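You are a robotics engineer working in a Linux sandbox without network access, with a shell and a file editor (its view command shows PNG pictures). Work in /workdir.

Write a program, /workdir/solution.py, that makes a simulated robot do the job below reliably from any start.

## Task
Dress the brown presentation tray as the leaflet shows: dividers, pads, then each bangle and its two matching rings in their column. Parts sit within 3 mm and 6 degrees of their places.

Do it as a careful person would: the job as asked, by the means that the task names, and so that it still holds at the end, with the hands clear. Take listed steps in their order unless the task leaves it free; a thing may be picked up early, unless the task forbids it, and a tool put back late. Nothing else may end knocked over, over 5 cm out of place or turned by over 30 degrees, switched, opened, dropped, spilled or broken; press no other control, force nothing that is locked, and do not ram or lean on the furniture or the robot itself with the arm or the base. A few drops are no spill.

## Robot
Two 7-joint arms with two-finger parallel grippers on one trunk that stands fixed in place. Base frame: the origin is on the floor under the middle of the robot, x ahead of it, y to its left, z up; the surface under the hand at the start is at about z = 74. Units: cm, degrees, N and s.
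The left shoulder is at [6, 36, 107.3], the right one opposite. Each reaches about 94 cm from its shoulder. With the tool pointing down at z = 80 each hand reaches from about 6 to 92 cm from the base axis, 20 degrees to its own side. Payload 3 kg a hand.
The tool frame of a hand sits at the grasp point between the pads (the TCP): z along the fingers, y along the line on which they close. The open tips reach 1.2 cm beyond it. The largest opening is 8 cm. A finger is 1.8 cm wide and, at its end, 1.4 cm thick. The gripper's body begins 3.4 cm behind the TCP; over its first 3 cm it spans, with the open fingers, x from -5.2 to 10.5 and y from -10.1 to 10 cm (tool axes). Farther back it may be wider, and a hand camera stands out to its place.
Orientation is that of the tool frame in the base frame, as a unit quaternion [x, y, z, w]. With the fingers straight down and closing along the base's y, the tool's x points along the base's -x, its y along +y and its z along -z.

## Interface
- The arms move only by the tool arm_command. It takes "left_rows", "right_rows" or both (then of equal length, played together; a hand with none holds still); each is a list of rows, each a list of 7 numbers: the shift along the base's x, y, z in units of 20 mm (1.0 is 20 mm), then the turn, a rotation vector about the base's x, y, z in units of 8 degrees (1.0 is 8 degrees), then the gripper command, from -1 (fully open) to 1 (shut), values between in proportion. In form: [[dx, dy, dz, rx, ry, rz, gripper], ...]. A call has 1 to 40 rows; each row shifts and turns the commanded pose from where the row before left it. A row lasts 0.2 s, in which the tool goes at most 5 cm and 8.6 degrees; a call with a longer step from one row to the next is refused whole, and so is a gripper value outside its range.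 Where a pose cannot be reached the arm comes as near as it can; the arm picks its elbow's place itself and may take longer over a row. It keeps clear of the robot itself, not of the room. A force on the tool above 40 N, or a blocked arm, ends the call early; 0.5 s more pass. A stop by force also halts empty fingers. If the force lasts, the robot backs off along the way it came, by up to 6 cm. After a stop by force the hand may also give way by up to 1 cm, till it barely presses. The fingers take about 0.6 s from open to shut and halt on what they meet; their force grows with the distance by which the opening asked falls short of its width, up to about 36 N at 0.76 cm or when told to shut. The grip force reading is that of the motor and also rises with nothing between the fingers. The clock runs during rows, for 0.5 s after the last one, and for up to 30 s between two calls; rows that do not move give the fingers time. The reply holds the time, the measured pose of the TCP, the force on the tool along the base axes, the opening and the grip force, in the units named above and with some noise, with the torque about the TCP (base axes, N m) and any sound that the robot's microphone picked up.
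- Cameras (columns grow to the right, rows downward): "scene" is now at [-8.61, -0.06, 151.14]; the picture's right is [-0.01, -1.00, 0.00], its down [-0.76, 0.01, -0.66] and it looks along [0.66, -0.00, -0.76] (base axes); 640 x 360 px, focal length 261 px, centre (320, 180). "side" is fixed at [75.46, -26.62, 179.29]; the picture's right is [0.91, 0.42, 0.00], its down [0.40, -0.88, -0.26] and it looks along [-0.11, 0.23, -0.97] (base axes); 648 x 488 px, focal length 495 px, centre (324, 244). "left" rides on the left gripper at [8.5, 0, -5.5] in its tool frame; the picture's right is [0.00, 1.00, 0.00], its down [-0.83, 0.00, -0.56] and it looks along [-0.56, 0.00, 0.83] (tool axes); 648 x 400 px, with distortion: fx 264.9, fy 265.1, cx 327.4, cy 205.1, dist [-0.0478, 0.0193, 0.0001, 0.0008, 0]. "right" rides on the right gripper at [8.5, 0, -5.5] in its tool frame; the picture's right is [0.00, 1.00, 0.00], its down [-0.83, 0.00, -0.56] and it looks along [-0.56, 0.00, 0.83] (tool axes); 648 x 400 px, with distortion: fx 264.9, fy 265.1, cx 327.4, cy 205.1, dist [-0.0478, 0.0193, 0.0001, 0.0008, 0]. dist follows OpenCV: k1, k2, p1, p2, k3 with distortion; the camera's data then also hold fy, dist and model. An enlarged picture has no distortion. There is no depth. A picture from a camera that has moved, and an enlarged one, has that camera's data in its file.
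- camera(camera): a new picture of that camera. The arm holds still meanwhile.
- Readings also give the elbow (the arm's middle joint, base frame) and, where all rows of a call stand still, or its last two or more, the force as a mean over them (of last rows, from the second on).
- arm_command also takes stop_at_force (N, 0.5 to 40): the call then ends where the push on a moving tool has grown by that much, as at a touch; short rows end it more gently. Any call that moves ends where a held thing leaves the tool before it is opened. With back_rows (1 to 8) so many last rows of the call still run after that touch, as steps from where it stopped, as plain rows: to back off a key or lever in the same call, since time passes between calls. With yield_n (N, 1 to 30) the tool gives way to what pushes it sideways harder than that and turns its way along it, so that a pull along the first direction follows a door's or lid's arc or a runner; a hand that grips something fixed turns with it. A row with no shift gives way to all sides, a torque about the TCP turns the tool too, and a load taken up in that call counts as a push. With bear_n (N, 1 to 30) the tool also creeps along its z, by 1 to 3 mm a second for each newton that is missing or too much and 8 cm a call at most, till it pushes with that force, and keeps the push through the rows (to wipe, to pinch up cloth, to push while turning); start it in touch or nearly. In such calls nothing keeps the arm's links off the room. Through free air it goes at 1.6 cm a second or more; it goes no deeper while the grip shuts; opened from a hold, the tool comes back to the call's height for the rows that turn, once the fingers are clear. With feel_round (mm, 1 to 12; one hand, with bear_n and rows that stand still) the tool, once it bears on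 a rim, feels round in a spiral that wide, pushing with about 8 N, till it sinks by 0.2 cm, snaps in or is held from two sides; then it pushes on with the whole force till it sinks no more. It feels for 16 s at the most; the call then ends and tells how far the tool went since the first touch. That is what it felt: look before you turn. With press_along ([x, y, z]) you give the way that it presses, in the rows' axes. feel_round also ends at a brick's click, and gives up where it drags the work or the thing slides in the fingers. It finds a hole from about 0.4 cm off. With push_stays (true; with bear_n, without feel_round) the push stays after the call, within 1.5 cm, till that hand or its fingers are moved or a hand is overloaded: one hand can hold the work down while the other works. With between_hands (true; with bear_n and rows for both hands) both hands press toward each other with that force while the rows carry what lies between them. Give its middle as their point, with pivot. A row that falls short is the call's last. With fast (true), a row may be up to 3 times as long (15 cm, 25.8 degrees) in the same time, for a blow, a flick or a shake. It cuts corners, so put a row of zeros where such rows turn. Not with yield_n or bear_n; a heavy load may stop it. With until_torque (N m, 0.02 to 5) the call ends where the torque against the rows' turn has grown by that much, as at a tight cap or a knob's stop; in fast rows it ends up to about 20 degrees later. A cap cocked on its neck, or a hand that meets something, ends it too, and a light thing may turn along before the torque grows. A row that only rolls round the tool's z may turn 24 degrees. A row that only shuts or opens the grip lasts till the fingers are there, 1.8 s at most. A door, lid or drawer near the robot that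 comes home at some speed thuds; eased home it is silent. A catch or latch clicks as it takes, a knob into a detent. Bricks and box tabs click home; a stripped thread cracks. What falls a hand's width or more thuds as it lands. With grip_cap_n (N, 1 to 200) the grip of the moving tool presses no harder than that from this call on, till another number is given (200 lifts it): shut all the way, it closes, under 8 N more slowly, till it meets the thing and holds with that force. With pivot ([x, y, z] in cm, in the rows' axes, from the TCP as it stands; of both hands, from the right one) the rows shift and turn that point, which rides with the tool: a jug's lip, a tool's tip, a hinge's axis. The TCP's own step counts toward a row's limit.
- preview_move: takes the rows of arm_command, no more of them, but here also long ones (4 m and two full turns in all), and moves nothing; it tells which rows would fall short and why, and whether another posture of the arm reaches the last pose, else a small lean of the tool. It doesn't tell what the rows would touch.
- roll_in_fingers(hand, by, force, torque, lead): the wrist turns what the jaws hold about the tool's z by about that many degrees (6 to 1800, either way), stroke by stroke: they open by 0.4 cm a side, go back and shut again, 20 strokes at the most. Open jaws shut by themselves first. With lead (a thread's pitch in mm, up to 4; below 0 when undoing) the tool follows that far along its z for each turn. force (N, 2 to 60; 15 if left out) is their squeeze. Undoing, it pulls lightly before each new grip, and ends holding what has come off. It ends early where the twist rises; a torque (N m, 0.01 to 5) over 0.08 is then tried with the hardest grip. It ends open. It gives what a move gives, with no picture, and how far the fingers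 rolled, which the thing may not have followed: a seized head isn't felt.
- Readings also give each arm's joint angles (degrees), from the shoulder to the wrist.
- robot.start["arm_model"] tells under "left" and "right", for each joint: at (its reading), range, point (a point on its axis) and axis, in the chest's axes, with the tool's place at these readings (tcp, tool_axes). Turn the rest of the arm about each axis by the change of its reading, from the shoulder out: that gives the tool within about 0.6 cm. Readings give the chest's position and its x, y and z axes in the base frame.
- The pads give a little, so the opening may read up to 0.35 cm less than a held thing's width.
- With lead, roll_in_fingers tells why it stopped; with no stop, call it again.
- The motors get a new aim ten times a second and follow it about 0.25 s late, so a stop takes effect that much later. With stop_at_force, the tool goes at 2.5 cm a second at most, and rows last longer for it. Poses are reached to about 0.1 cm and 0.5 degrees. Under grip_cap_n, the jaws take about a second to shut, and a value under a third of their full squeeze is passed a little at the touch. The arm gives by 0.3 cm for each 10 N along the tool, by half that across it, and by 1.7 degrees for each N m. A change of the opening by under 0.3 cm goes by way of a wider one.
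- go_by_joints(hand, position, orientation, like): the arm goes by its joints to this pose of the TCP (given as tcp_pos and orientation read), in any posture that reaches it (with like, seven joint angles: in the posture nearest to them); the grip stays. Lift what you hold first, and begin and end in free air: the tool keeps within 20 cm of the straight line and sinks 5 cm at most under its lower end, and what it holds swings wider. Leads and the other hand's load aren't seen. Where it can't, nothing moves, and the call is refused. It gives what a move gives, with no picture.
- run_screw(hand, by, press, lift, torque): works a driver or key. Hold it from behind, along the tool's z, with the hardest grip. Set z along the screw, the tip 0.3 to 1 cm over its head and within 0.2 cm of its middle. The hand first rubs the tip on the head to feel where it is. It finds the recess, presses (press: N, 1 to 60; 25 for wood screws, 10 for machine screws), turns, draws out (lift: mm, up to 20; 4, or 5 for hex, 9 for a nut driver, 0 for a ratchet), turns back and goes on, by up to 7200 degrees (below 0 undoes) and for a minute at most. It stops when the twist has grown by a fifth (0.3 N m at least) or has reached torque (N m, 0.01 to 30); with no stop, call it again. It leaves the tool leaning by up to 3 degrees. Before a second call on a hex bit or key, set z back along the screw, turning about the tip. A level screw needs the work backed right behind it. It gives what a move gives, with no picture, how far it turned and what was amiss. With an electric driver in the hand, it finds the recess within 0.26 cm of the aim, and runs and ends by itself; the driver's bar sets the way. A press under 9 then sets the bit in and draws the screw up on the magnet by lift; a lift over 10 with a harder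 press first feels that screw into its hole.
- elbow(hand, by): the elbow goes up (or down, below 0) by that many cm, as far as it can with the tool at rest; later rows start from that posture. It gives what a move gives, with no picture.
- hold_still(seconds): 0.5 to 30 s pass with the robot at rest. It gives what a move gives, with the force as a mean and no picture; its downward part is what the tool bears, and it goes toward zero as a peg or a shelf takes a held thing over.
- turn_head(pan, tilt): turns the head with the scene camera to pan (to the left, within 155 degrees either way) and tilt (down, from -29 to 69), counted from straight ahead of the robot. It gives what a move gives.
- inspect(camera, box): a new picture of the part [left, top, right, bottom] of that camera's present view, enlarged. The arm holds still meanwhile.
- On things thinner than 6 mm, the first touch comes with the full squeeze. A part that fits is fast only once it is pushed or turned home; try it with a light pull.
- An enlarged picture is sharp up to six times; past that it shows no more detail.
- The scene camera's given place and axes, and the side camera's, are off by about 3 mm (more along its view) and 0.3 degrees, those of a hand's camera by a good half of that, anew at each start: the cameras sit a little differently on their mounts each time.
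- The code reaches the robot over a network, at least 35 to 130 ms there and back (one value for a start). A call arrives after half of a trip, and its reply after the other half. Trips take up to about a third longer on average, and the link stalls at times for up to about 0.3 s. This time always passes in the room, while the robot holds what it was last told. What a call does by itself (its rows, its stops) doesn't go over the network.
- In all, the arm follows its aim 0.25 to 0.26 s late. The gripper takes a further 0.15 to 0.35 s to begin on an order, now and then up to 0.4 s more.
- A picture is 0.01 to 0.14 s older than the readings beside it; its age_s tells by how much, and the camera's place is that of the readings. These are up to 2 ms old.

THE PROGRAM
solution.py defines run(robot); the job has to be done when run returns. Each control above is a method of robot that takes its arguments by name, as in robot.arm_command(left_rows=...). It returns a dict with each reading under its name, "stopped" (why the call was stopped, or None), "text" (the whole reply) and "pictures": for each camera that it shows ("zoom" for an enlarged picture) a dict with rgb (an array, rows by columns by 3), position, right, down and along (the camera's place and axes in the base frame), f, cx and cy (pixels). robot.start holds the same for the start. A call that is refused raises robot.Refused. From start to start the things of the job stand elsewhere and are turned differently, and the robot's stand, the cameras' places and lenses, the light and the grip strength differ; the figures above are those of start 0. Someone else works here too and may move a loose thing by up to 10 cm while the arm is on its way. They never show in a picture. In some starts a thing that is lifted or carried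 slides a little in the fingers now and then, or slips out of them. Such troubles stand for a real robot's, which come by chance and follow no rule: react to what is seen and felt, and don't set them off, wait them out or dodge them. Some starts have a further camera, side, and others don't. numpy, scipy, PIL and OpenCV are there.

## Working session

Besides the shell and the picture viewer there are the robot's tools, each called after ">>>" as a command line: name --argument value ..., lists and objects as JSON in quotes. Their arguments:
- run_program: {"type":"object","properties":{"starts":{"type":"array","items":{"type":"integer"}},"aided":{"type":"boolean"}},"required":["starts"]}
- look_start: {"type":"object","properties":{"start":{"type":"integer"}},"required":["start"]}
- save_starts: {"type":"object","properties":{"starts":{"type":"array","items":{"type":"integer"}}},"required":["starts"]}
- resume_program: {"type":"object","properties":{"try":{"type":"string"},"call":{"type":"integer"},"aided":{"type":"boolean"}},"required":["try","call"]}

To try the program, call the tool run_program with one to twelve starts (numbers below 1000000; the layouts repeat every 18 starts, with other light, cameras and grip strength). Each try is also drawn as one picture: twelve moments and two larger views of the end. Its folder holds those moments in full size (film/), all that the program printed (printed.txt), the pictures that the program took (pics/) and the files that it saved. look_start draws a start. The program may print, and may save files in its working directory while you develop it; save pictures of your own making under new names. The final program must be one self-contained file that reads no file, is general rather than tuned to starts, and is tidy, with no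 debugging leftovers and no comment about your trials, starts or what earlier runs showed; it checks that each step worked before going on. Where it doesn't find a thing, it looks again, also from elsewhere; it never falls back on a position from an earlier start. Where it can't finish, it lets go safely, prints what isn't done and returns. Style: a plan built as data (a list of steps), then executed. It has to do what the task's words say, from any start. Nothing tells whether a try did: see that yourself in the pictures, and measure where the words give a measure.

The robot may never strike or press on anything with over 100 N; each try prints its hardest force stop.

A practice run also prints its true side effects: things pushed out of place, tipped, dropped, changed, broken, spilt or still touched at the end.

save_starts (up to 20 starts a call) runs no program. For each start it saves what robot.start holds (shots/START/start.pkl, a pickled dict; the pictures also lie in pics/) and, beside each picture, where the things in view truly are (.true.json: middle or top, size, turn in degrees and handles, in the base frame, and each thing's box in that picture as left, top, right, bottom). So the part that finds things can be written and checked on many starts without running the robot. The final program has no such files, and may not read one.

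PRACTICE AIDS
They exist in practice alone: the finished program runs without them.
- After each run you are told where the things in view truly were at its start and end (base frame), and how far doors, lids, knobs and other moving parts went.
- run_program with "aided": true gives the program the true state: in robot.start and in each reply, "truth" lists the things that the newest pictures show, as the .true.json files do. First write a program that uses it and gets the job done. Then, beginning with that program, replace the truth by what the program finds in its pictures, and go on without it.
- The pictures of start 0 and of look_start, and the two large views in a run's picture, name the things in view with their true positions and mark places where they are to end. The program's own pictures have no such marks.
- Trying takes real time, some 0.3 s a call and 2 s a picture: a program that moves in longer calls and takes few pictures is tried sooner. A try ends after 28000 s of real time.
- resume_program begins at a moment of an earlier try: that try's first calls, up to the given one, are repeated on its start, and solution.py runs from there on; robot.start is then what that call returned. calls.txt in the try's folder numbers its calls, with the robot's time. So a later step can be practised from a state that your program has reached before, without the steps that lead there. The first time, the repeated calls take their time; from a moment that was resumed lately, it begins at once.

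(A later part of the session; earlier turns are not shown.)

```bash
cd /workdir && ls -la . src dev && cat runs/006_start0/printed.txt | cut -c1-250
```

```text
.:
total 40
drwxr-xr-x  8 agent agent 4096 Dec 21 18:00 .
drwxr-xr-x 22 root  root  4096 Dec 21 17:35 ..
drwxr-xr-x  2 agent agent 4096 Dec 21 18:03 dev
drwxr-xr-x  2 agent agent 4096 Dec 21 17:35 pics
drwxr-xr-x 23 agent agent 4096 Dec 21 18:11 runs
drwxr-xr-x 20 agent agent 4096 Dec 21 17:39 shots
-rw-r--r--  1 agent agent 2930 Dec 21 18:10 solution.py
drwxr-xr-x  2 agent agent 4096 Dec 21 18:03 src
drwxr-xr-x  3 agent agent 4096 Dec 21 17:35 start0

dev:
total 9172
drwxr-xr-x 2 agent agent    4096 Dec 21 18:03 .
drwxr-xr-x 8 agent agent    4096 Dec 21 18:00 ..
-rw-r--r-- 1 agent agent 1150057 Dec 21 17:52 a.png
-rw-r--r-- 1 agent agent  942151 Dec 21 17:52 b.png
-rw-r--r-- 1 agent agent    1501 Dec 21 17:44 base.py
-rw-r--r-- 1 agent agent 2741384 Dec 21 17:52 c.png
-rw-r--r-- 1 agent agent    1498 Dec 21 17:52 geo2.py
-rw-r--r-- 1 agent agent    3114 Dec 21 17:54 geo3.py
-rw-r--r-- 1 agent agent    1955 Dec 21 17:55 geo4.py
-rw-r--r-- 1 agent agent     834 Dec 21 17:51 geo_tray.py
-rw-r--r-- 1 agent agent    1320 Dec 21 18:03 lib.py
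-rw-r--r-- 1 agent agent     613 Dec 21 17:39 lsthings.py
-rw-r--r-- 1 agent agent 2132795 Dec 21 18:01 m1.png
-rw-r--r-- 1 agent agent 2366652 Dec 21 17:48 m2.png
-rw-r--r-- 1 agent agent     333 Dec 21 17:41 mont.py
-rw-r--r-- 1 agent agent    1310 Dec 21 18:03 t1.py
-rw-r--r-- 1 agent agent    3923 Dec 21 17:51 v0.py

src:
total 36
drwxr-xr-x 2 agent agent  4096 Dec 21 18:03 .
drwxr-xr-x 8 agent agent  4096 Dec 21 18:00 ..
-rw-r--r-- 1 agent agent  8324 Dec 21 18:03 a_geom.py
-rw-r--r-- 1 agent agent  3031 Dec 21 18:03 b_parts.py
-rw-r--r-- 1 agent agent 11538 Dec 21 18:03 c_vision.py
left t 3.2 to [ 40  42 110] err [ 0.13 -0.01  0.25] [-0.11 -0.11 -0.11] f [ 0.2 -0.6 -0.5] w 8.01 
right t 6.4 to [54 -8 78] err [-0.06  0.09  0.12] [0. 0. 0.] f [0.3 0.  0.5] w 8.0 
right t 10.9 to [53.94 -7.91 75.12] err [ 0.06 -0.12  1.11] [0. 0. 0.] f [ 0.3  0.1 -0.3] w 8.0 stopped in row 20 (right hand): the force on the tool changed by as much as was asked; the commanded pose now lies on the row's line, as far along as the 
right t 12.2 to [54.   -8.03 76.23] err [0.01 0.   0.  ] [0. 0. 0.] f [ 0.2 -0.1 -0.5] w 8.0 
[0.15, -0.03, 0.34]
right t 13.0 to [54.01 -8.03 79.23] err [-0.21 -0.07  0.04] [0. 0. 0.] f [ 0.2 -0.5  0.6] w 8.0 
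right t 14.3 to [54 -8 78] err [ 0.08 -0.01  0.01] [0. 0. 0.] f [ 0.3 -0.2  0.2] w 1.58 
right t 18.9 to [54.08 -8.01 75.01] err [ 0.09 -0.05  1.22] [0. 0. 0.] f [ 0.3 -0.5  0.3] w 1.58 stopped in row 20 (right hand): the force on the tool changed by as much as was asked; the commanded pose now lies on the row's line, as far along as the
right t 20.3 to [54.17 -8.06 76.23] err [0.01 0.   0.  ] [0. 0. 0.] f [-0.5 -0.3  0. ] w 1.58 
[-0.37, -0.09, 0.13]
right t 21.0 to [54.18 -8.06 79.23] err [-0.04  0.23 -0.02] [0. 0. 0.] f [-0.6  0.4 -0.8] w 1.58 
right t 22.0 to [54.28 -8.06 79.23] err [-0.02  0.2   0.04] [0. 0. 0.] f [-0.4  0.5  0. ] w 1.58 
right t 22.9 to [54.31 -8.06 79.23] err [-0.06  0.13  0.05] [0. 0. 0.] f [ 0.5 -0.4  0.4] w 1.58 
right t 23.9 to [54.28 -8.06 79.23] err [-0.03  0.13  0.04] [0. 0. 0.] f [ 0.4 -0.4 -0.3] w 1.58 
right t 24.8 to [54.28 -8.03 79.23] err [-0.02  0.18  0.04] [0. 0. 0.] f [-0.8  0.2  0.6] w 1.58 
right t 25.8 to [54.28 -8.06 79.23] err [-0.02  0.21  0.05] [0. 0. 0.] f [-0.7  0.7  0.9] w 1.58 
right t 26.7 to [54.28 -8.06 79.13] err [0.07 0.1  0.03] [0. 0. 0.] f [0.  0.1 0.1] w 1.58 
right t 27.7 to [54.28 -8.06 78.13] err [ 0.01  0.07 -0.04] [0. 0. 0.] f [-1.3  0.5  0.4] w 1.58 
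right t 28.6 to [54.28 -8.06 79.13] err [ 0.02  0.17 -0.02] [0. 0. 0.] f [0.1 0.5 0.1] w 1.58 
right t 30.4 to [ 60 -20  85] err [-0.02  0.03  0.08] [0.11 0.04 0.13] f [-0.7  0.3  0.2] w 1.58 
right t 32.5 to [ 76.83 -27.56  83.  ] err [ 0.01 -0.16 -0.09] [-0.16  0.    0.16] f [-0.9 -0.3 -0.1] w 1.58 
right t 33.8 to [ 76.83 -27.56  79.2 ] err [-0.06  0.09  0.14] [ 0.32 -0.    0.  ] f [0.9 0.  0.7] w 1.58 
right t 34.7 to [ 76.83 -27.56  79.2 ] err [-0.02  0.03  0.01] [-0.16  0.    0.  ] f [ 0.3 -0.4  0.4] w 1.58 
right t 36.9 to [ 76.83 -27.56  77.4 ] err [ 0.04  0.01 -0.05] [-0.16  0.    0.  ] f [-0.2  0.   0.2] w 1.58 
right t 38.5 to [ 76.83 -27.56  77.4 ] err [ 0.03  0.01 -0.05] [-0.16  0.    0.  ] f [ 0.3 -1.1  0.1] w 0.23 
35.8 [0.0, -0.03, 0.01]
right t 40.3 to [ 76.83 -27.56  82.4 ] err [ 0.01 -0.05 -0.11] [-0.16  0.    0.  ] f [-0.2  0.7 -1.3] w 0.23 
right t 43.0 to [ 6.743e+01 -5.000e-02  8.200e+01] err [-0.06  0.11 -0.02] [ 0.32 -0.   -0.08] f [-0.6 -0.3  0. ] w 0.23 
right t 44.0 to [ 6.743e+01 -5.000e-02  7.970e+01] err [ 0.06 -0.02 -0.12] [-0.24 -0.08 -0.16] f [0.  0.4 0. ] w 0.23 
right t 45.0 to [ 6.743e+01 -5.000e-02  7.970e+01] err [0.01 0.1  0.1 ] [-0.24 -0.08 -0.16] f [0.6 0.6 0.3] w 0.23 
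right t 47.6 to [ 6.743e+01 -5.000e-02  7.730e+01] err [-0.02  0.1   2.04] [-0.08 -0.08 -0.16] f [-0.4  0.3  0.2] w 0.23 stopped in row 9 (right hand): the force on the tool changed by as much as was asked; the commanded pose now lies on the row's li
time_s: 47.6
left_tcp_pos: [40.18, 41.97, 110.22]
left_orientation: [0.0, 1.0, 0.0, 0.0]
left_contact_force: [-0.4, -0.1, 0.3]
left_moment: [-0.04, -0.03, -0.03]
left_width: 8.01
left_grip_force: 0.1
left_joint angles: [0.6, -38.3, -9.1, 149.2, -6.1, 68.9, -4.4]
left_elbow: [-7.28, 37.1, 137.13]
right_tcp_pos: [67.41, 0.05, 79.34]
right_orientation: [-0.706, 0.708, -0.001, 0.0]
right_contact_force: [-0.4, 0.3, 0.2]
right_moment: [-0.03, 0.02, 0.01]
right_width: 0.23
right_grip_force: 36.3
right_joint angles: [13.3, 52.4, 21.3, 84.7, -23.2, 47.3, -47.0]
right_elbow: [34.11, -26.19, 120.47]
right joints allow a turn about the tool's z of: [200.0, -170.0]
chest position: [0.01, -0.01, 107.3]
chest axes: [[1.0, 0.0, 0.0], [0.0, 1.0, -0.0001], [0.0, 0.0001, 1.0]]
head pan, tilt: [-0.4, 49.0]
stopped in row 9 (right hand): the force on the tool changed by as much as was asked; the commanded pose now lies on the row's line, as far along as the tool got
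right t 49.1 to [6.741e+01 5.000e-02 7.934e+01] err [ 0.02 -0.01 -0.04] [ 0.08 -0.08  0.49] f [ 1.1  0.2 -0.1] w 1.68 
right t 50.2 to [6.743e+01 4.000e-02 8.730e+01] err [-0.05 -0.04 -0.14] [0.08 0.41 0.  ] f [ 0.   0.7 -0.6] w 1.68 
{'stopped': None, 'text': 'right hand would fall short: row 1 (row 1: the arm is stretched; short by 29.2 cm and 0.0 degrees; no clear posture reaches the last pose from here)', 'right hand would fall short': 'row 1 (row 1: the arm is stretched; shor
{'stopped': None, 'text': 'every row is in reach', 'every row is in reach': '', 'pictures': {}}
```

```bash
cd /workdir && cat src/a_geom.py src/b_parts.py
```

```text
import itertools
from collections import namedtuple

import cv2
import numpy as np
from scipy.spatial.transform import Rotation


# ------------------------------------------------------------------ poses (4 x 4; cm and degrees)

def turn(vector):
    return Rotation.from_rotvec(vector, degrees=True).as_matrix()


def turn_vector(matrix):
    return Rotation.from_matrix(matrix).as_rotvec(degrees=True)


def pose(place=(0, 0, 0), axes=None, yaw=0.0):
    T = np.eye(4)
    T[:3, :3] = turn([0, 0, yaw]) if axes is None else axes
    T[:3, 3] = place
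    return T


def inverse(T):
    return pose(-T[:3, :3].T @ T[:3, 3], T[:3, :3].T)


def apply(T, points):
    return np.asarray(points, float) @ T[:3, :3].T + T[:3, 3]


def nudged(T, step):
    """T moved by a shift and a turn vector, both in its own axes."""
    return T @ pose(step[:3], turn(step[3:]))


def shifted(T, shift):
    return pose(shift) @ T


def difference(A, B):
    """The step for which nudged(A, step) is B."""
    D = inverse(A) @ B
    return np.r_[D[:3, 3], turn_vector(D[:3, :3])]


def yaw_of(T):
    return float(np.degrees(np.arctan2(T[1, 0] - T[0, 1], T[0, 0] + T[1, 1])))


def tilt_of(T):
    return float(np.degrees(np.arccos(np.clip(abs(T[2, 2]), 0, 1))))


def wrapped(angle, period=360.0):
    return (angle + period / 2) % period - period / 2


def unit(v):
    return v / (np.linalg.norm(v, axis=-1, keepdims=True) + 1e-12)


def span(low, high, step):
    return np.linspace(low, high, int(np.ceil((high - low) / step - 1e-9)) + 1)


def grid(*axes):
    return np.stack(np.meshgrid(*axes, indexing="ij"), -1).reshape(-1, len(axes))


# ------------------------------------------------------------------ shapes

class Box:
    def __init__(self, x, y, z):
        self.low, self.high = np.sort(np.array([x, y, z], float), axis=1).T

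    def holds(self, points, margin=0.0):
        return ((points > self.low - margin) & (points < self.high + margin)).all(-1)

    def edges(self, spacing):
        """Rows of: point, direction, the normals on either side, sharpness, length."""
        rows, axes = [], np.eye(3)
        middle, half = (self.low + self.high) / 2, (self.high - self.low) / 2
        for k, a, b in itertools.product(range(3), (-1, 1), (-1, 1)):
            n1, n2 = a * axes[(k + 1) % 3], b * axes[(k + 2) % 3]
            count = max(1, round(2 * half[k] / spacing))
            for t in (np.arange(count) + 0.5) / count * 2 - 1:
                rows.append(np.r_[middle + (n1 + n2 + t * axes[k]) * half, axes[k], n1, n2, 1, 2 * half[k] / count])
        return np.array(rows)

    def skin(self, spacing):
        points = grid(*[span(a, b, spacing) for a, b in zip(self.low, self.high)])
        return points[~self.holds(points, -1e-6)]


class Lathe:
    """A body of revolution about z. Its profile of (radius, z) runs counter-clockwise."""

    def __init__(self, profile, y=0.0, smooth=()):
        self.profile, self.axis, self.smooth = np.array(profile, float), np.array([0, y, 0.0]), smooth
        radius, z = self.profile[:, 0].max(), self.profile[:, 1]
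        self.low, self.high = self.axis + [-radius, -radius, z.min()], self.axis + [radius, radius, z.max()]
        self.sides = np.roll(self.profile, -1, 0) - self.profile
        self.normals = unit(self.sides[:, ::-1] * [1, -1])

    def holds(self, points, margin=0.0):
        r, z = np.hypot(points[..., 0], points[..., 1] - self.axis[1]), points[..., 2]
        inside = np.ones(r.shape, bool)
        for start, side, normal in zip(self.profile, self.sides, self.normals):
            if start[0] > 0 or side[0] > 0:
                inside &= (r - start[0]) * normal[0] + (z - start[1]) * normal[1] < margin
        return inside

    @staticmethod
    def spun(pair, angles):
        return np.stack([pair[0] * np.cos(angles), pair[0] * np.sin(angles), np.full(len(angles), pair[1])], 1)

    def edges(self, spacing):
        count = 8 * max(5, round(self.high[0] * np.pi / 4 / spacing))
        angles, half, ones = np.arange(count) * 2 * np.pi / count, np.pi / count, np.ones((count, 1))
        rows = []
        for k, (corner, side, normal) in enumerate(zip(self.profile, self.sides, self.normals)):
            if corner[0] > 0:
                rows.append(np.hstack([self.axis + self.spun(corner, angles), self.spun((1, 0), angles + np.pi / 2),
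                                       self.spun(self.normals[k - 1], angles), self.spun(normal, angles),
                                       ones * (k not in self.smooth), ones * 2 * half * corner[0]]))
            if corner[0] > 0 and normal[0] > 0.1:
                pieces = max(1, round(np.linalg.norm(side) / spacing))
                for t in (np.arange(pieces) + 0.5) / pieces:
                    rows.append(np.hstack([self.axis + self.spun(corner + t * side, angles), self.spun(unit(side), angles),
                                           self.spun(normal, angles - half), self.spun(normal, angles + half),
                                           ones * 0, ones * np.linalg.norm(side) / pieces]))
        return np.vstack(rows)

    def skin(self, spacing):
        rows = []
        for corner, side in zip(self.profile, self.sides):
            for t in span(0, 1, spacing / np.linalg.norm(side))[:-1]:
                pair = corner + t * side
                rows.append(self.axis + self.spun(pair, span(0, 2 * np.pi, spacing / max(pair[0], spacing))[:-1]))
        return np.vstack(rows)


class Shape:
    """A union of solids, with the edges that a camera can see of it."""

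    def __init__(self, solids, spacing=0.15, keep=None, rounding=0.0):
        self.solids, self.rounding = solids, rounding
        self.low = np.min([s.low for s in solids], 0)
        self.high = np.max([s.high for s in solids], 0)
        self.corners = grid(*zip(self.low, self.high))
        self.skin = np.vstack([s.skin(0.3) for s in solids])
        rows = np.vstack([s.edges(spacing) for s in solids])
        point, n1, n2 = rows[:, 0:3], rows[:, 6:9], rows[:, 9:12]
        free = np.ones(len(rows), bool)
        for a, b in ((n1, n2), (n2, n1)):
            free &= ~self.holds(point + 0.02 * a - 0.01 * b) & ~self.holds(point + 0.02 * a + 0.01 * b)
        self.rows = rows[free if keep is None else free & keep(point)]

    def holds(self, points, margin=0.0):
        inside = np.zeros(points.shape[:-1], bool)
        for solid in self.solids:
            inside |= solid.holds(points, margin)
        return inside

    def hides(self, points, eye, margin):
        """Whether the shape, grown by margin, lies between each point and the eye."""
        hidden = np.zeros(len(points), bool)
        ray = eye - points + 1e-9
        for solid in self.solids:
            a, b = (solid.low - margin - points) / ray, (solid.high + margin - points) / ray
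            enter, leave = np.maximum(np.minimum(a, b).max(1), 0), np.minimum(np.maximum(a, b).min(1), 1)
            hit = np.flatnonzero((enter < leave) & ~hidden)
            if len(hit) and isinstance(solid, Lathe):
                t = np.linspace(enter[hit], leave[hit], 32).T
                hit = hit[solid.holds(points[hit, None] + t[..., None] * ray[hit, None], margin).any(1)]
            hidden[hit] = True
        return hidden

    def outline(self, eye, count):
        """About count points, evenly spread on the edges seen from the eye, and their directions."""
        point, along, n1, n2, sharp, length = np.split(self.rows, [3, 6, 9, 12, 13], 1)
        sight = unit(eye - point)
        f1, f2 = (sight * n1).sum(1), (sight * n2).sum(1)
        seen = ((f1 > 0) != (f2 > 0)) | ((sharp[:, 0] > 0) & (np.minimum(f1, f2) > 0.03))
        seen = np.flatnonzero(seen)
        seen = seen[~self.hides(point[seen], eye, -0.025)]
        run = np.cumsum(length[seen, 0] * np.linalg.norm(np.cross(along[seen], sight[seen]), axis=1))
        seen = seen[np.unique(np.searchsorted(run, (np.arange(count) + 0.5) / count * run[-1]))]
        point, along, n1, n2 = point[seen], along[seen], n1[seen], n2[seen]
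        across = unit(np.cross(along, sight[seen]))
        across *= np.sign((across * (n1 + n2)).sum(1, keepdims=True))
        across = np.where((np.minimum(f1, f2)[seen] > 0)[:, None], unit(n1 + n2), across)
        return point + self.rounding * sharp[seen] * (across - n1 - n2), along


# ------------------------------------------------------------------ the things of the job
# Each has its origin in the middle of its underside, except for the round ones (their middle)
# and the tray (the middle of its floor).

TABLE_Z, MAT_THICKNESS = 74.0, 1.0
PITCH, RIM, FLOOR = 7.5, 1.8, 0.5
DIVIDER_HEIGHT, PAD_HEIGHT, PEG_OFFSET = 2.5, 1.0, 1.8


def tray_shape():
    inner_x, inner_y, wall, groove, slot = 7.35, 11.1, 0.9, 0.4, 0.18
    z = (-FLOOR, RIM)
    solids = [Box((-inner_x, inner_x), (-inner_y, inner_y), (-FLOOR, 0))]
    for s in (-1, 1):
        solids.append(Box((s * (inner_x + groove), s * (inner_x + wall)), (-inner_y - wall, inner_y + wall), z))
        solids.append(Box((-inner_x - groove, inner_x + groove), (s * (inner_y + groove), s * (inner_y + wall)), z))
        for y in ((-inner_y, -PITCH / 2 - slot), (-PITCH / 2 + slot, PITCH / 2 - slot), (PITCH / 2 + slot, inner_y)):
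            solids.append(Box((s * inner_x, s * (inner_x + groove)), y, z))
        for x in ((-inner_x - groove, -slot), (slot, inner_x + groove)):
            solids.append(Box(x, (s * inner_y, s * (inner_y + groove)), z))
    return Shape(solids, keep=lambda p: p[:, 2] > RIM - 0.01)


def divider_shape(length, notches, notch_on_top):
    """It lies along its x."""
    lower, upper = (0, DIVIDER_HEIGHT / 2), (DIVIDER_HEIGHT / 2, DIVIDER_HEIGHT)
    whole, cut = (lower, upper) if notch_on_top else (upper, lower)
    ends = [-length / 2] + [x + s * 0.19 for x in notches for s in (-1, 1)] + [length / 2]
    solids = [Box((-length / 2, length / 2), (-0.15, 0.15), whole)]
    return Shape(solids + [Box(x, (-0.15, 0.15), cut) for x in zip(ends[::2], ends[1::2])], spacing=0.06)


def pad_shape(posts):
    return Shape([Box((-3.55, 3.55), (-3.55, 3.55), (0.08, PAD_HEIGHT))] + posts, rounding=0.08)


def post(radius, shoulder, top_radius, top, y=0.0):
    return Lathe([(0, 0.5), (radius, 0.5), (radius, shoulder), (top_radius, top), (0, top)], y, smooth=(2, 3))


def band_shape(inner, edge, outer, half):
    belly = outer - (outer - edge) / 4
    profile = [(inner, -half), (edge, -half), (belly, -half / 2), (outer, 0), (belly, half / 2), (edge, half), (inner, half)]
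    return Shape([Lathe(profile, smooth=(1, 2, 3, 4, 5))])


# rest: height of the origin over what it lies on; period: the turn after which it looks the same
Kind = namedtuple("Kind", "name shape rest period")
TRAY = Kind("tray", tray_shape(), FLOOR, 180)
LONG = Kind("long divider", divider_shape(22.85, (-PITCH / 2, PITCH / 2), True), 0.0, 180)
SHORT = Kind("short divider", divider_shape(15.35, (0,), False), 0.0, 180)
BANGLE_PAD = Kind("bangle pad", pad_shape([post(2.5, 2.95, 2.33, 3.2)]), 0.0, 90)
RING_PAD = Kind("ring pad", pad_shape([post(0.75, 3.2, 0.41, 4.0, s * PEG_OFFSET) for s in (-1, 1)]), 0.0, 180)
BANGLE = Kind("bangle", band_shape(2.9, 3.19, 3.3, 0.8), 0.8, 0)
RING = Kind("ring", band_shape(0.92, 1.09, 1.21, 0.4), 0.4, 0)
LEAFLET = Kind("leaflet", Shape([Box((0, 0.05), (-21, 21), (0, 29.7))], spacing=0.4), 0.0, 360)
```

```bash
cd /workdir && cat src/c_vision.py dev/lib.py dev/t1.py solution.py
```

```text
# ------------------------------------------------------------------ pictures

class View:
    """A picture with its camera and its edges. mount corrects the camera's given place."""

    def __init__(self, picture, mount=np.zeros(6)):
        self.rgb = np.asarray(picture["rgb"])
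        self.height, self.width = self.rgb.shape[:2]
        axes = np.array([picture["right"], picture["down"], picture["along"]], float).T
        self.given = pose(picture["position"], Rotation.from_matrix(axes).as_matrix())
        self.pose = nudged(self.given, mount)
        self.focal = np.array([picture["f"], picture.get("fy", picture["f"])], float)
        self.centre = np.array([picture["cx"], picture["cy"]], float) - 0.5
        self.lens = picture.get("dist")
        self.covered = np.zeros((self.height, self.width), np.uint8)
        image = cv2.GaussianBlur(np.log(self.rgb.astype(np.float32) + 50), (0, 0), 0.8)
        gx, gy = cv2.Scharr(image, -1, 1, 0) / 32, cv2.Scharr(image, -1, 0, 1) / 32
        self.tensor = np.dstack([(gx * gx).sum(2), (gx * gy).sum(2), (gy * gy).sum(2)])
        self.faint = max(4 * float(np.median(self.tensor[..., 0] + self.tensor[..., 2])), 0.012 ** 2)
        self.maps = {}

    @property
    def eye(self):
        return self.pose[:3, 3]

    def project(self, points):
        local = (points - self.eye) @ self.pose[:3, :3]
        xy = local[..., :2] / np.maximum(local[..., 2:], 0.5)
        if self.lens is not None:
            k1, k2, p1, p2 = self.lens[:4]
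            x, y, rr = xy[..., :1], xy[..., 1:], (xy * xy).sum(-1, keepdims=True)
            xy = xy * (1 + k1 * rr + k2 * rr * rr) + np.concatenate(
                [2 * p1 * x * y + p2 * (rr + 2 * x * x), p1 * (rr + 2 * y * y) + 2 * p2 * x * y], -1)
        return xy * self.focal + self.centre

    def pixel_size(self, point):
        return max(float((point - self.eye) @ self.pose[:3, 2]), 1.0) / self.focal[0]

    def shows(self, pixels, border=3):
        u, v = np.round(pixels[..., 0]).astype(int), np.round(pixels[..., 1]).astype(int)
        inside = (u >= border) & (u < self.width - border) & (v >= border) & (v < self.height - border)
        return inside & (self.covered[np.clip(v, 0, self.height - 1), np.clip(u, 0, self.width - 1)] == 0)

    def cover(self, points):
        hull = cv2.convexHull(np.clip(self.project(points), -9999, 9999).astype(np.int32))
        cv2.fillConvexPoly(self.covered, hull, 1)

    def colours(self, points):
        pixels = self.project(points)
        u, v = np.round(pixels[self.shows(pixels)]).astype(int).T
        return self.rgb[v, u].astype(float)

    @staticmethod
    def energy(tensor, normal_x, normal_y):
        """The squared contrast across an edge, and the same less that along the edge."""
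        across = tensor[..., 0] * normal_x ** 2 + 2 * tensor[..., 1] * normal_x * normal_y + tensor[..., 2] * normal_y ** 2
        return across, np.maximum(across - 3 * (tensor[..., 0] + tensor[..., 2] - across), 0)

    def edge_maps(self, slack):
        """For each of twelve directions: how well an edge runs that way within slack pixels."""
        if slack not in self.maps:
            disc = cv2.getStructuringElement(cv2.MORPH_ELLIPSE, (2 * slack + 1, 2 * slack + 1))
            maps = []
            for angle in np.arange(12) * np.pi / 12:
                energy = self.energy(self.tensor, np.float32(np.cos(angle)), np.float32(np.sin(angle)))[1]
                strength = cv2.blur(energy / (energy + np.float32(4 * self.faint)), (3, 3))
                strength = cv2.GaussianBlur(cv2.dilate(strength, disc), (0, 0), 0.5 + slack / 2)
                maps.append(strength - 0.5 * cv2.GaussianBlur(strength, (0, 0), 4 + 3 * slack))
            maps = np.array(maps)
            maps[:, self.covered > 0] = maps[:, 0] = maps[:, -1] = maps[:, :, 0] = maps[:, :, -1] = 0.1
            self.maps[slack] = maps
        return self.maps[slack]

    def edges_near(self, pixels, normals, reach, keep=5):
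        """The offsets and strengths of the best edges along each normal."""
        t = np.arange(-np.ceil(reach) - 1, np.ceil(reach) + 1.1, 0.5)
        q = (pixels[:, None] + t[:, None] * normals[:, None]).astype(np.float32)
        tensor = sum(cv2.remap(self.tensor, q[..., 0] - np.float32(s * normals[:, 1:]), q[..., 1] + np.float32(s * normals[:, :1]),
                               cv2.INTER_CUBIC, borderMode=cv2.BORDER_REPLICATE) for s in (-1, 0, 1)) / 3
        across, energy = self.energy(tensor, normals[:, :1], normals[:, 1:])
        g = np.sqrt(np.maximum(across, 1e-12))
        before, at, after = g[:, :-2], g[:, 1:-1], g[:, 2:]
        strength = energy / (energy + self.faint) * np.sqrt(g / cv2.dilate(g, np.ones((1, 17))))
        strength = strength[:, 1:-1] * ((at > before) & (at >= after) & self.shows(q[:, 1:-1], 1))
        offset = t[1:-1] + 0.25 * np.clip((before - after) / np.minimum(before - 2 * at + after, -1e-9), -2, 2)
        best = np.argsort(-strength, 1)[:, :keep]
        return np.take_along_axis(offset, best, 1), np.take_along_axis(strength, best, 1)

    def outline(self, shape, T, count, blockers=()):
        """The shape's visible edge points: in its own axes, as pixels, and their normals there."""
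        local, along = shape.outline(apply(inverse(T), self.eye), count)
        points = apply(T, local)
        seen = (points - self.eye) @ self.pose[:3, 2] > 1
        for other, place in blockers:
            back = inverse(place)
            seen &= ~other.hides(apply(back, points), apply(back, self.eye), 0.08)
        pixels = self.project(points[seen])
        tangent = unit(self.project(apply(T, local + 1e-3 * along)[seen]) - pixels)
        return local[seen], pixels, tangent[:, ::-1] * [-1, 1]


def search(shape, view, turns, places, step, blockers=(), best=1, apart=2.0):
    """The best poses, as (score, pose), among all the turns at all the places."""
    places = places[view.shows(view.project(places), -40) | (len(places) < 2000)]
    if not len(places):
        return []
    size = np.linalg.norm(places.mean(0) - view.eye) * 0.25
    cells = np.unique(((places[:, :2] - places[:, :2].min(0)) // size).astype(int) @ [1000, 1], return_inverse=True)[1]
    scores, which = np.full(len(places), -1.0), np.zeros(len(places), int)
    for cell in range(cells.max() + 1):
        members = np.flatnonzero(cells == cell)
        middle = places[members].mean(0)
        maps = view.edge_maps(int(np.clip(round(0.45 * step / view.pixel_size(middle)), 1, 9)))
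        for k, axes in enumerate(turns):
            local, _, normals = view.outline(shape, pose(middle, axes), 64, blockers)
            if len(local) < 8:
                continue
            way = np.round(np.arctan2(normals[:, 1], normals[:, 0]) * 12 / np.pi).astype(int) % 12
            pixels = view.project(places[members, None] + local @ axes.T) + 0.5
            u = np.clip(pixels[..., 0], 0, view.width - 1).astype(int)
            v = np.clip(pixels[..., 1], 0, view.height - 1).astype(int)
            score = maps[way, v, u].mean(1)
            better = score > scores[members]
            scores[members[better]], which[members[better]] = score[better], k
    found = []
    while len(found) < best and scores.max() > 0:
        k = int(scores.argmax())
        found.append((float(scores[k]), pose(places[k], turns[which[k]])))
        scores[np.linalg.norm(places - places[k], axis=1) < apart] = -1
    return found


# quality: the share of the visible edges that the pictures show; seen: the share of them in view
Fit = namedtuple("Fit", "pose quality seen")
Evidence = namedtuple("Evidence", "slope offset strength noise weight")


def gather(shape, T, view, spread, blockers=(), count=260, camera=False):
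    """Edges near the outline, and how the outline moves with a nudge of T (and of the camera)."""
    local, pixels, normals = view.outline(shape, T, count, blockers)
    shown = view.shows(pixels)
    if shown.sum() < 10:
        return None
    local, pixels, normals = local[shown], pixels[shown], normals[shown]
    moved = [nudged(T, step) for step in 1e-3 * np.eye(6)]
    if camera:
        moved += [view.pose @ inverse(nudged(view.pose, step)) @ T for step in 1e-3 * np.eye(6)]
    slope = np.stack([((view.project(apply(M, local)) - pixels) * normals).sum(1) * 1e3 for M in moved], 1)
    noise = float(np.hypot(0.45, 0.014 / view.pixel_size(apply(T, local.mean(0)))))
    reach = np.clip(2 * np.percentile(np.linalg.norm(slope * spread, axis=1), 90) + 3 * noise, 3, 40)
    offset, strength = view.edges_near(pixels, normals, reach)
    return Evidence(slope, offset, strength, np.full(len(local), noise), np.full(len(local), 50.0 / count))


def settle(evidence, centre, doubt, spread, starts):
    """The step that lays the outline best on the edges, under a prior (centre, doubt)."""
    slope, offset, strength, noise, weight = (np.concatenate(part) for part in zip(*evidence))
    steps = np.random.default_rng(0).normal(size=(starts, len(centre))) * spread
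    steps[0] = 0
    width = max(0.5 * np.median(np.linalg.norm(slope * spread, axis=1) / noise), 1.0)
    pairs = (slope[:, :, None] * slope[:, None]).reshape(len(slope), -1)
    for blur in [*np.geomspace(min(width, 8.0), 1.0, 6), 1.0, 1.0]:
        match = strength * np.exp(-0.125 * (((steps @ slope.T)[..., None] - offset) / (blur * noise)[:, None]) ** 2 * 2)
        target = offset[np.arange(len(offset)), match.argmax(2)]
        pull = match.max(2) * weight / (blur * noise) ** 2
        stiffness = (pull @ pairs).reshape(len(steps), len(centre), -1) + np.diag(doubt ** -2.0)
        steps = np.linalg.solve(stiffness, ((pull * target) @ slope + centre / doubt ** 2)[..., None])[..., 0]
    score = match.max(2) @ weight - 0.25 * (((steps - centre) / doubt) ** 2).sum(1)
    best = int(score.argmax())
    return steps[best], float(match[best].max(1).mean())


def refine(shape, start, views, doubt, blockers=(), spread=None, prior=None):
    """The pose near start that fits the views best. doubt: how far it may be from prior."""
    doubt = np.array(doubt, float)
    spread = doubt if spread is None else np.minimum(spread, doubt)
    T, quality, seen = start, 0.0, 0.0
    for share, starts in ((1.0, 60), (0.35, 20), (0.05, 1)):
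        evidence = [e for e in (gather(shape, T, view, spread * share, blockers) for view in views) if e]
        if not evidence:
            return Fit(T, 0.0, 0.0)
        step, quality = settle(evidence, difference(T, start if prior is None else prior), doubt, spread * share, starts)
        T, seen = nudged(T, step), max(len(e.noise) for e in evidence) / 260
    return Fit(T, quality, seen)


def calibrate(shape, start, views, blockers=()):
    """The pose of a thing at rest, and the camera's mount, from views taken at several poses."""
    T, mount, quality = start, np.zeros(6), 0.0
    doubt = np.array([1, 1, 1, 0.15, 0.15, 3, 0.2, 0.2, 0.2, 0.2, 0.2, 0.2])
    spread = np.array([0.15, 0.15, 0.15, 0.1, 0.1, 0.3, 0.15, 0.15, 0.15, 0.15, 0.15, 0.15])
    for share, starts in ((1.0, 40), (0.5, 20), (0.1, 1), (0.05, 1)):
        for view in views:
            view.pose = nudged(view.given, mount)
        evidence = [e for e in (gather(shape, T, view, spread * share, blockers, camera=True) for view in views) if e]
        if not evidence:
            break
        step, quality = settle(evidence, np.r_[difference(T, start), -mount], doubt, spread * share, starts)
        T, mount = nudged(T, step[:6]), mount + step[6:]
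    return Fit(T, quality, 1.0), mount

import json,glob,os,pickle,time
from PIL import Image
import cv2
for _f in sorted(glob.glob('/workdir/src/[a-y]_*.py')): exec(compile(open(_f).read(),_f,'exec'))
np.set_printoptions(precision=2,suppress=True,linewidth=160)
def load(f):
    p=json.load(open(f.replace('.png','.json'))); p['rgb']=np.array(Image.open(f).convert('RGB')); return p
def truth(s):
    th={}
    for f in glob.glob(f'/workdir/shots/{s%18}/pics/*.true.json'):
        for t in json.load(open(f))['things']: th[(t['name'],tuple(t['centre']))]=t
    return list(th.values())
def tray_true(s): return np.array([t for t in truth(s) if t['name']=='long divider'][0]['centre'])+[-9.4,27.5,-1.0]
def draw(view,items,col=(0,255,0)):
    im=np.zeros((400,648,3),np.uint8); im[:view.height,:view.width]=view.rgb[:400]
    im[:view.height,:view.width][view.covered>0]//=2
    for sh,T in items:
        for q in view.outline(sh,T,200)[1]:
            if np.abs(q).max()<5000: cv2.circle(im,tuple(np.round(q).astype(int)),0,col,-1)
    return im
def sheet(ims,f='/workdir/dev/m1.png',cols=3,scale=1):
    ims=list(ims)
    while len(ims)%cols: ims.append(ims[0]*0)
    a=np.vstack([np.hstack(ims[i:i+cols]) for i in range(0,len(ims),cols)])
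    if scale!=1: a=cv2.resize(a,None,fx=scale,fy=scale,interpolation=cv2.INTER_AREA)
    Image.fromarray(a).save(f)
from lib import *
# tray from the plain start picture, parts from the zoomed left area
for s in range(18):
    d=f'/workdir/runs/003_start{s}/pics/' if s<9 else f'/workdir/runs/005_start{s}/pics/'
    t0=time.time(); c=tray_true(s)
    v=View(load(d+('002_scene.png' if s<9 else '004_scene.png')))
    pl=grid(span(45,90,.6),span(-25,25,.6),[75.5])
    r=search(TRAY.shape,v,[turn([0,0,a]) for a in range(-30,31,3)],pl,.6,best=2,apart=4)
    out=f'{s} tray {r[0][0]:.2f} {r[1][0]:.2f} {r[0][1][:3,3]-c} {yaw_of(r[0][1]):.0f} t{time.time()-t0:.1f}'
    v=View(load(d+('004_zoom.png' if s<9 else '006_zoom.png')))
    for K in (BANGLE_PAD,RING_PAD,BANGLE):
        t0=time.time()
        pl=grid(span(c[0]-28,c[0]+22,.4),span(c[1]-10,c[1]+48,.4),[74.7+K.rest])
        r=search(K.shape,v,[turn([0,0,a]) for a in np.arange(0,max(K.period,1),7.5)],pl,.4,best=9,apart=3)
        tr=[t for t in truth(s) if t['name'].endswith(K.name)]
        out+=f'\n   {K.name}:'
        for sc,T in r:
            f=refine(K.shape,T,[v],[.5,.5,.5,7,7,5])
            dd=min(np.linalg.norm(f.pose[:2,3]-t['centre'][:2]) for t in tr)
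            out+=f' {sc:.2f}/{f.quality:.2f}'+(f'*({dd:.1f})' if dd<2.5 else '')
        out+=f' t{time.time()-t0:.1f}'
    if s in (0,1,7,11,12,13): print(out)
    else: print(out.split('\n')[0])
import numpy as np
from scipy.spatial.transform import Rotation as Rot
DOWN=np.diag([-1.,1,-1])
def rv(v): return Rot.from_rotvec(np.radians(v)).as_matrix()
def tool(yaw=0,pitch=0): return rv([0,0,yaw])@rv([0,pitch,0])@DOWN
class Arm:
    def __init__(s,robot,side):
        s.robot=robot; s.side=side; s.read(robot.start); s.cp=s.p.copy(); s.cR=s.R.copy(); s.g=-1
    def read(s,r):
        s.r=r; s.p=np.array(r[s.side+'_tcp_pos']); s.R=Rot.from_quat(r[s.side+'_orientation']).as_matrix()
        s.f=np.array(r[s.side+'_contact_force']); s.w=r[s.side+'_width']
    def go(s,p,R=None,g=None,step=3.0,hold=0,frommeas=False,**kw):
        if frommeas: s.cp=s.p.copy(); s.cR=s.R.copy()
        R=s.cR if R is None else R
        if g is not None: s.g=g
        d=np.array(p,float)-s.cp; w=np.degrees(Rot.from_matrix(R@s.cR.T).as_rotvec())
        n=int(max(1,np.ceil(np.linalg.norm(d)/step),np.ceil(np.linalg.norm(w)/7.5)))
        rows=[[*map(float,d/n/2),*map(float,w/n/8),s.g]]*n+[[0,0,0,0,0,0,s.g]]*hold
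        r=s.robot.arm_command(**{s.side+'_rows':rows},**kw)
        s.cp=np.array(p,float); s.cR=R; s.read(r)
        e=np.degrees(Rot.from_matrix(s.R@R.T).as_rotvec())
        print(s.side,'t',r['time_s'],'to',np.round(p,2),'err',np.round(s.p-p,2),np.round(e,2),'f',s.f,'w',s.w,r['stopped'] or '')
        return r
    def cam(s): return s.robot.camera(camera=s.side)['pictures'][s.side]
    def zoom(s,box): return s.robot.inspect(camera=s.side,box=[int(b) for b in box])['pictures']['zoom']
def run(robot):
    R=Arm(robot,'right'); L=Arm(robot,'left')
    L.go([40,42,110])
    def rel(d,**k): return R.go(R.p+np.array(d),R=R.R,frommeas=True,**k)
    for g in (-1,0.6):
        R.go([54,-8,78],tool(),g=g,hold=3,frommeas=True)
        rel([0,0,-3],step=0.1,stop_at_force=3)
        r=rel([0,0,0],hold=3); print(r.get('right_mean force'))
        rel([0,0,3])
    for d in ([.1,0,0],[.03,0,0],[-.03,0,0],[0,.03,0],[0,-.03,0],[0,0,-.1],[0,0,-1],[0,0,1]):
        R.go(R.cp+d,hold=1)
    R.go([60,-20,85],tool(40),frommeas=True)
    R.go([76.83,-27.56,83],tool(90),hold=1); R.cam()
    for _ in range(2): R.go([76.83,-27.56,79.2],tool(90),hold=1,frommeas=True)
    R.go([76.83,-27.56,77.4],tool(90),hold=1,frommeas=True,step=.3,stop_at_force=4); R.cam()
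    r=R.go(R.cp,g=1,hold=2); print(r['right_grip_force'],r['right_moment']); R.cam()
    R.go(R.cp+[0,0,5],step=1,hold=1)
    R.go([67.43,-.05,82],tool(90),frommeas=True,hold=1); R.cam()
    for _ in range(2): R.go([67.43,-.05,79.7],tool(90),frommeas=True,hold=1)
    R.cam(); R.zoom([220,0,436,300]); robot.inspect(camera='scene',box=[275,130,360,180])
    r=R.go([67.43,-.05,77.3],tool(90),frommeas=True,hold=1,step=.1,stop_at_force=4); print(r['text']); R.cam()
    R.go(R.p,g=.6,hold=2,frommeas=True); R.go(R.p+[0,0,8],frommeas=True); R.cam()
    print(robot.preview_move(right_rows=[[20,0,0,0,0,0,1]]))
    print(robot.preview_move(right_rows=[[1,0,0,0,0,0,1]]))
```

```bash
cd /workdir && ls runs/006_start0 runs/006_start0/pics && cat dev/mont.py && cat runs/006_start0/calls.txt | cut -c1-200 | tail -22 && python dev/mont.py dev/m1.png 3 $(ls runs/006_start0/pics/*.png | grep -v 000_)
```

```text
runs/006_start0:
calls.txt
film
film.png
pics
printed.txt
solution.py

runs/006_start0/pics:
000_left.json
000_left.png
000_right.json
000_right.png
000_scene.json
000_scene.png
000_side.json
000_side.png
025_right.json
025_right.png
030_right.json
030_right.png
032_right.json
032_right.png
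036_right.json
036_right.png
039_right.json
039_right.png
040_zoom.json
040_zoom.png
041_zoom.json
041_zoom.png
043_right.json
043_right.png
047_right.json
047_right.png
import sys
from PIL import Image
out=sys.argv[1]; cols=int(sys.argv[2]); fs=sys.argv[3:]
ims=[Image.open(f).convert('RGB') for f in fs]
w=max(i.width for i in ims); h=max(i.height for i in ims)
rows=(len(ims)+cols-1)//cols
W=Image.new('RGB',(w*cols,h*rows))
for k,i in enumerate(ims): W.paste(i,((k%cols)*w,(k//cols)*h))
W.save(out)
20 32.6 s camera
21 33.8 s arm_command
22 34.7 s arm_command
23 36.9 s arm_command
24 36.9 s camera
25 38.5 s arm_command
26 38.5 s camera
27 40.3 s arm_command
28 43.0 s arm_command
29 43.1 s camera
30 44.0 s arm_command
31 45.0 s arm_command
32 45.0 s camera
33 45.2 s inspect
34 45.3 s inspect
35 47.6 s arm_command
36 47.7 s camera
37 49.1 s arm_command
38 50.2 s arm_command
39 50.2 s camera
40 50.3 s preview_move
41 50.4 s preview_move
```

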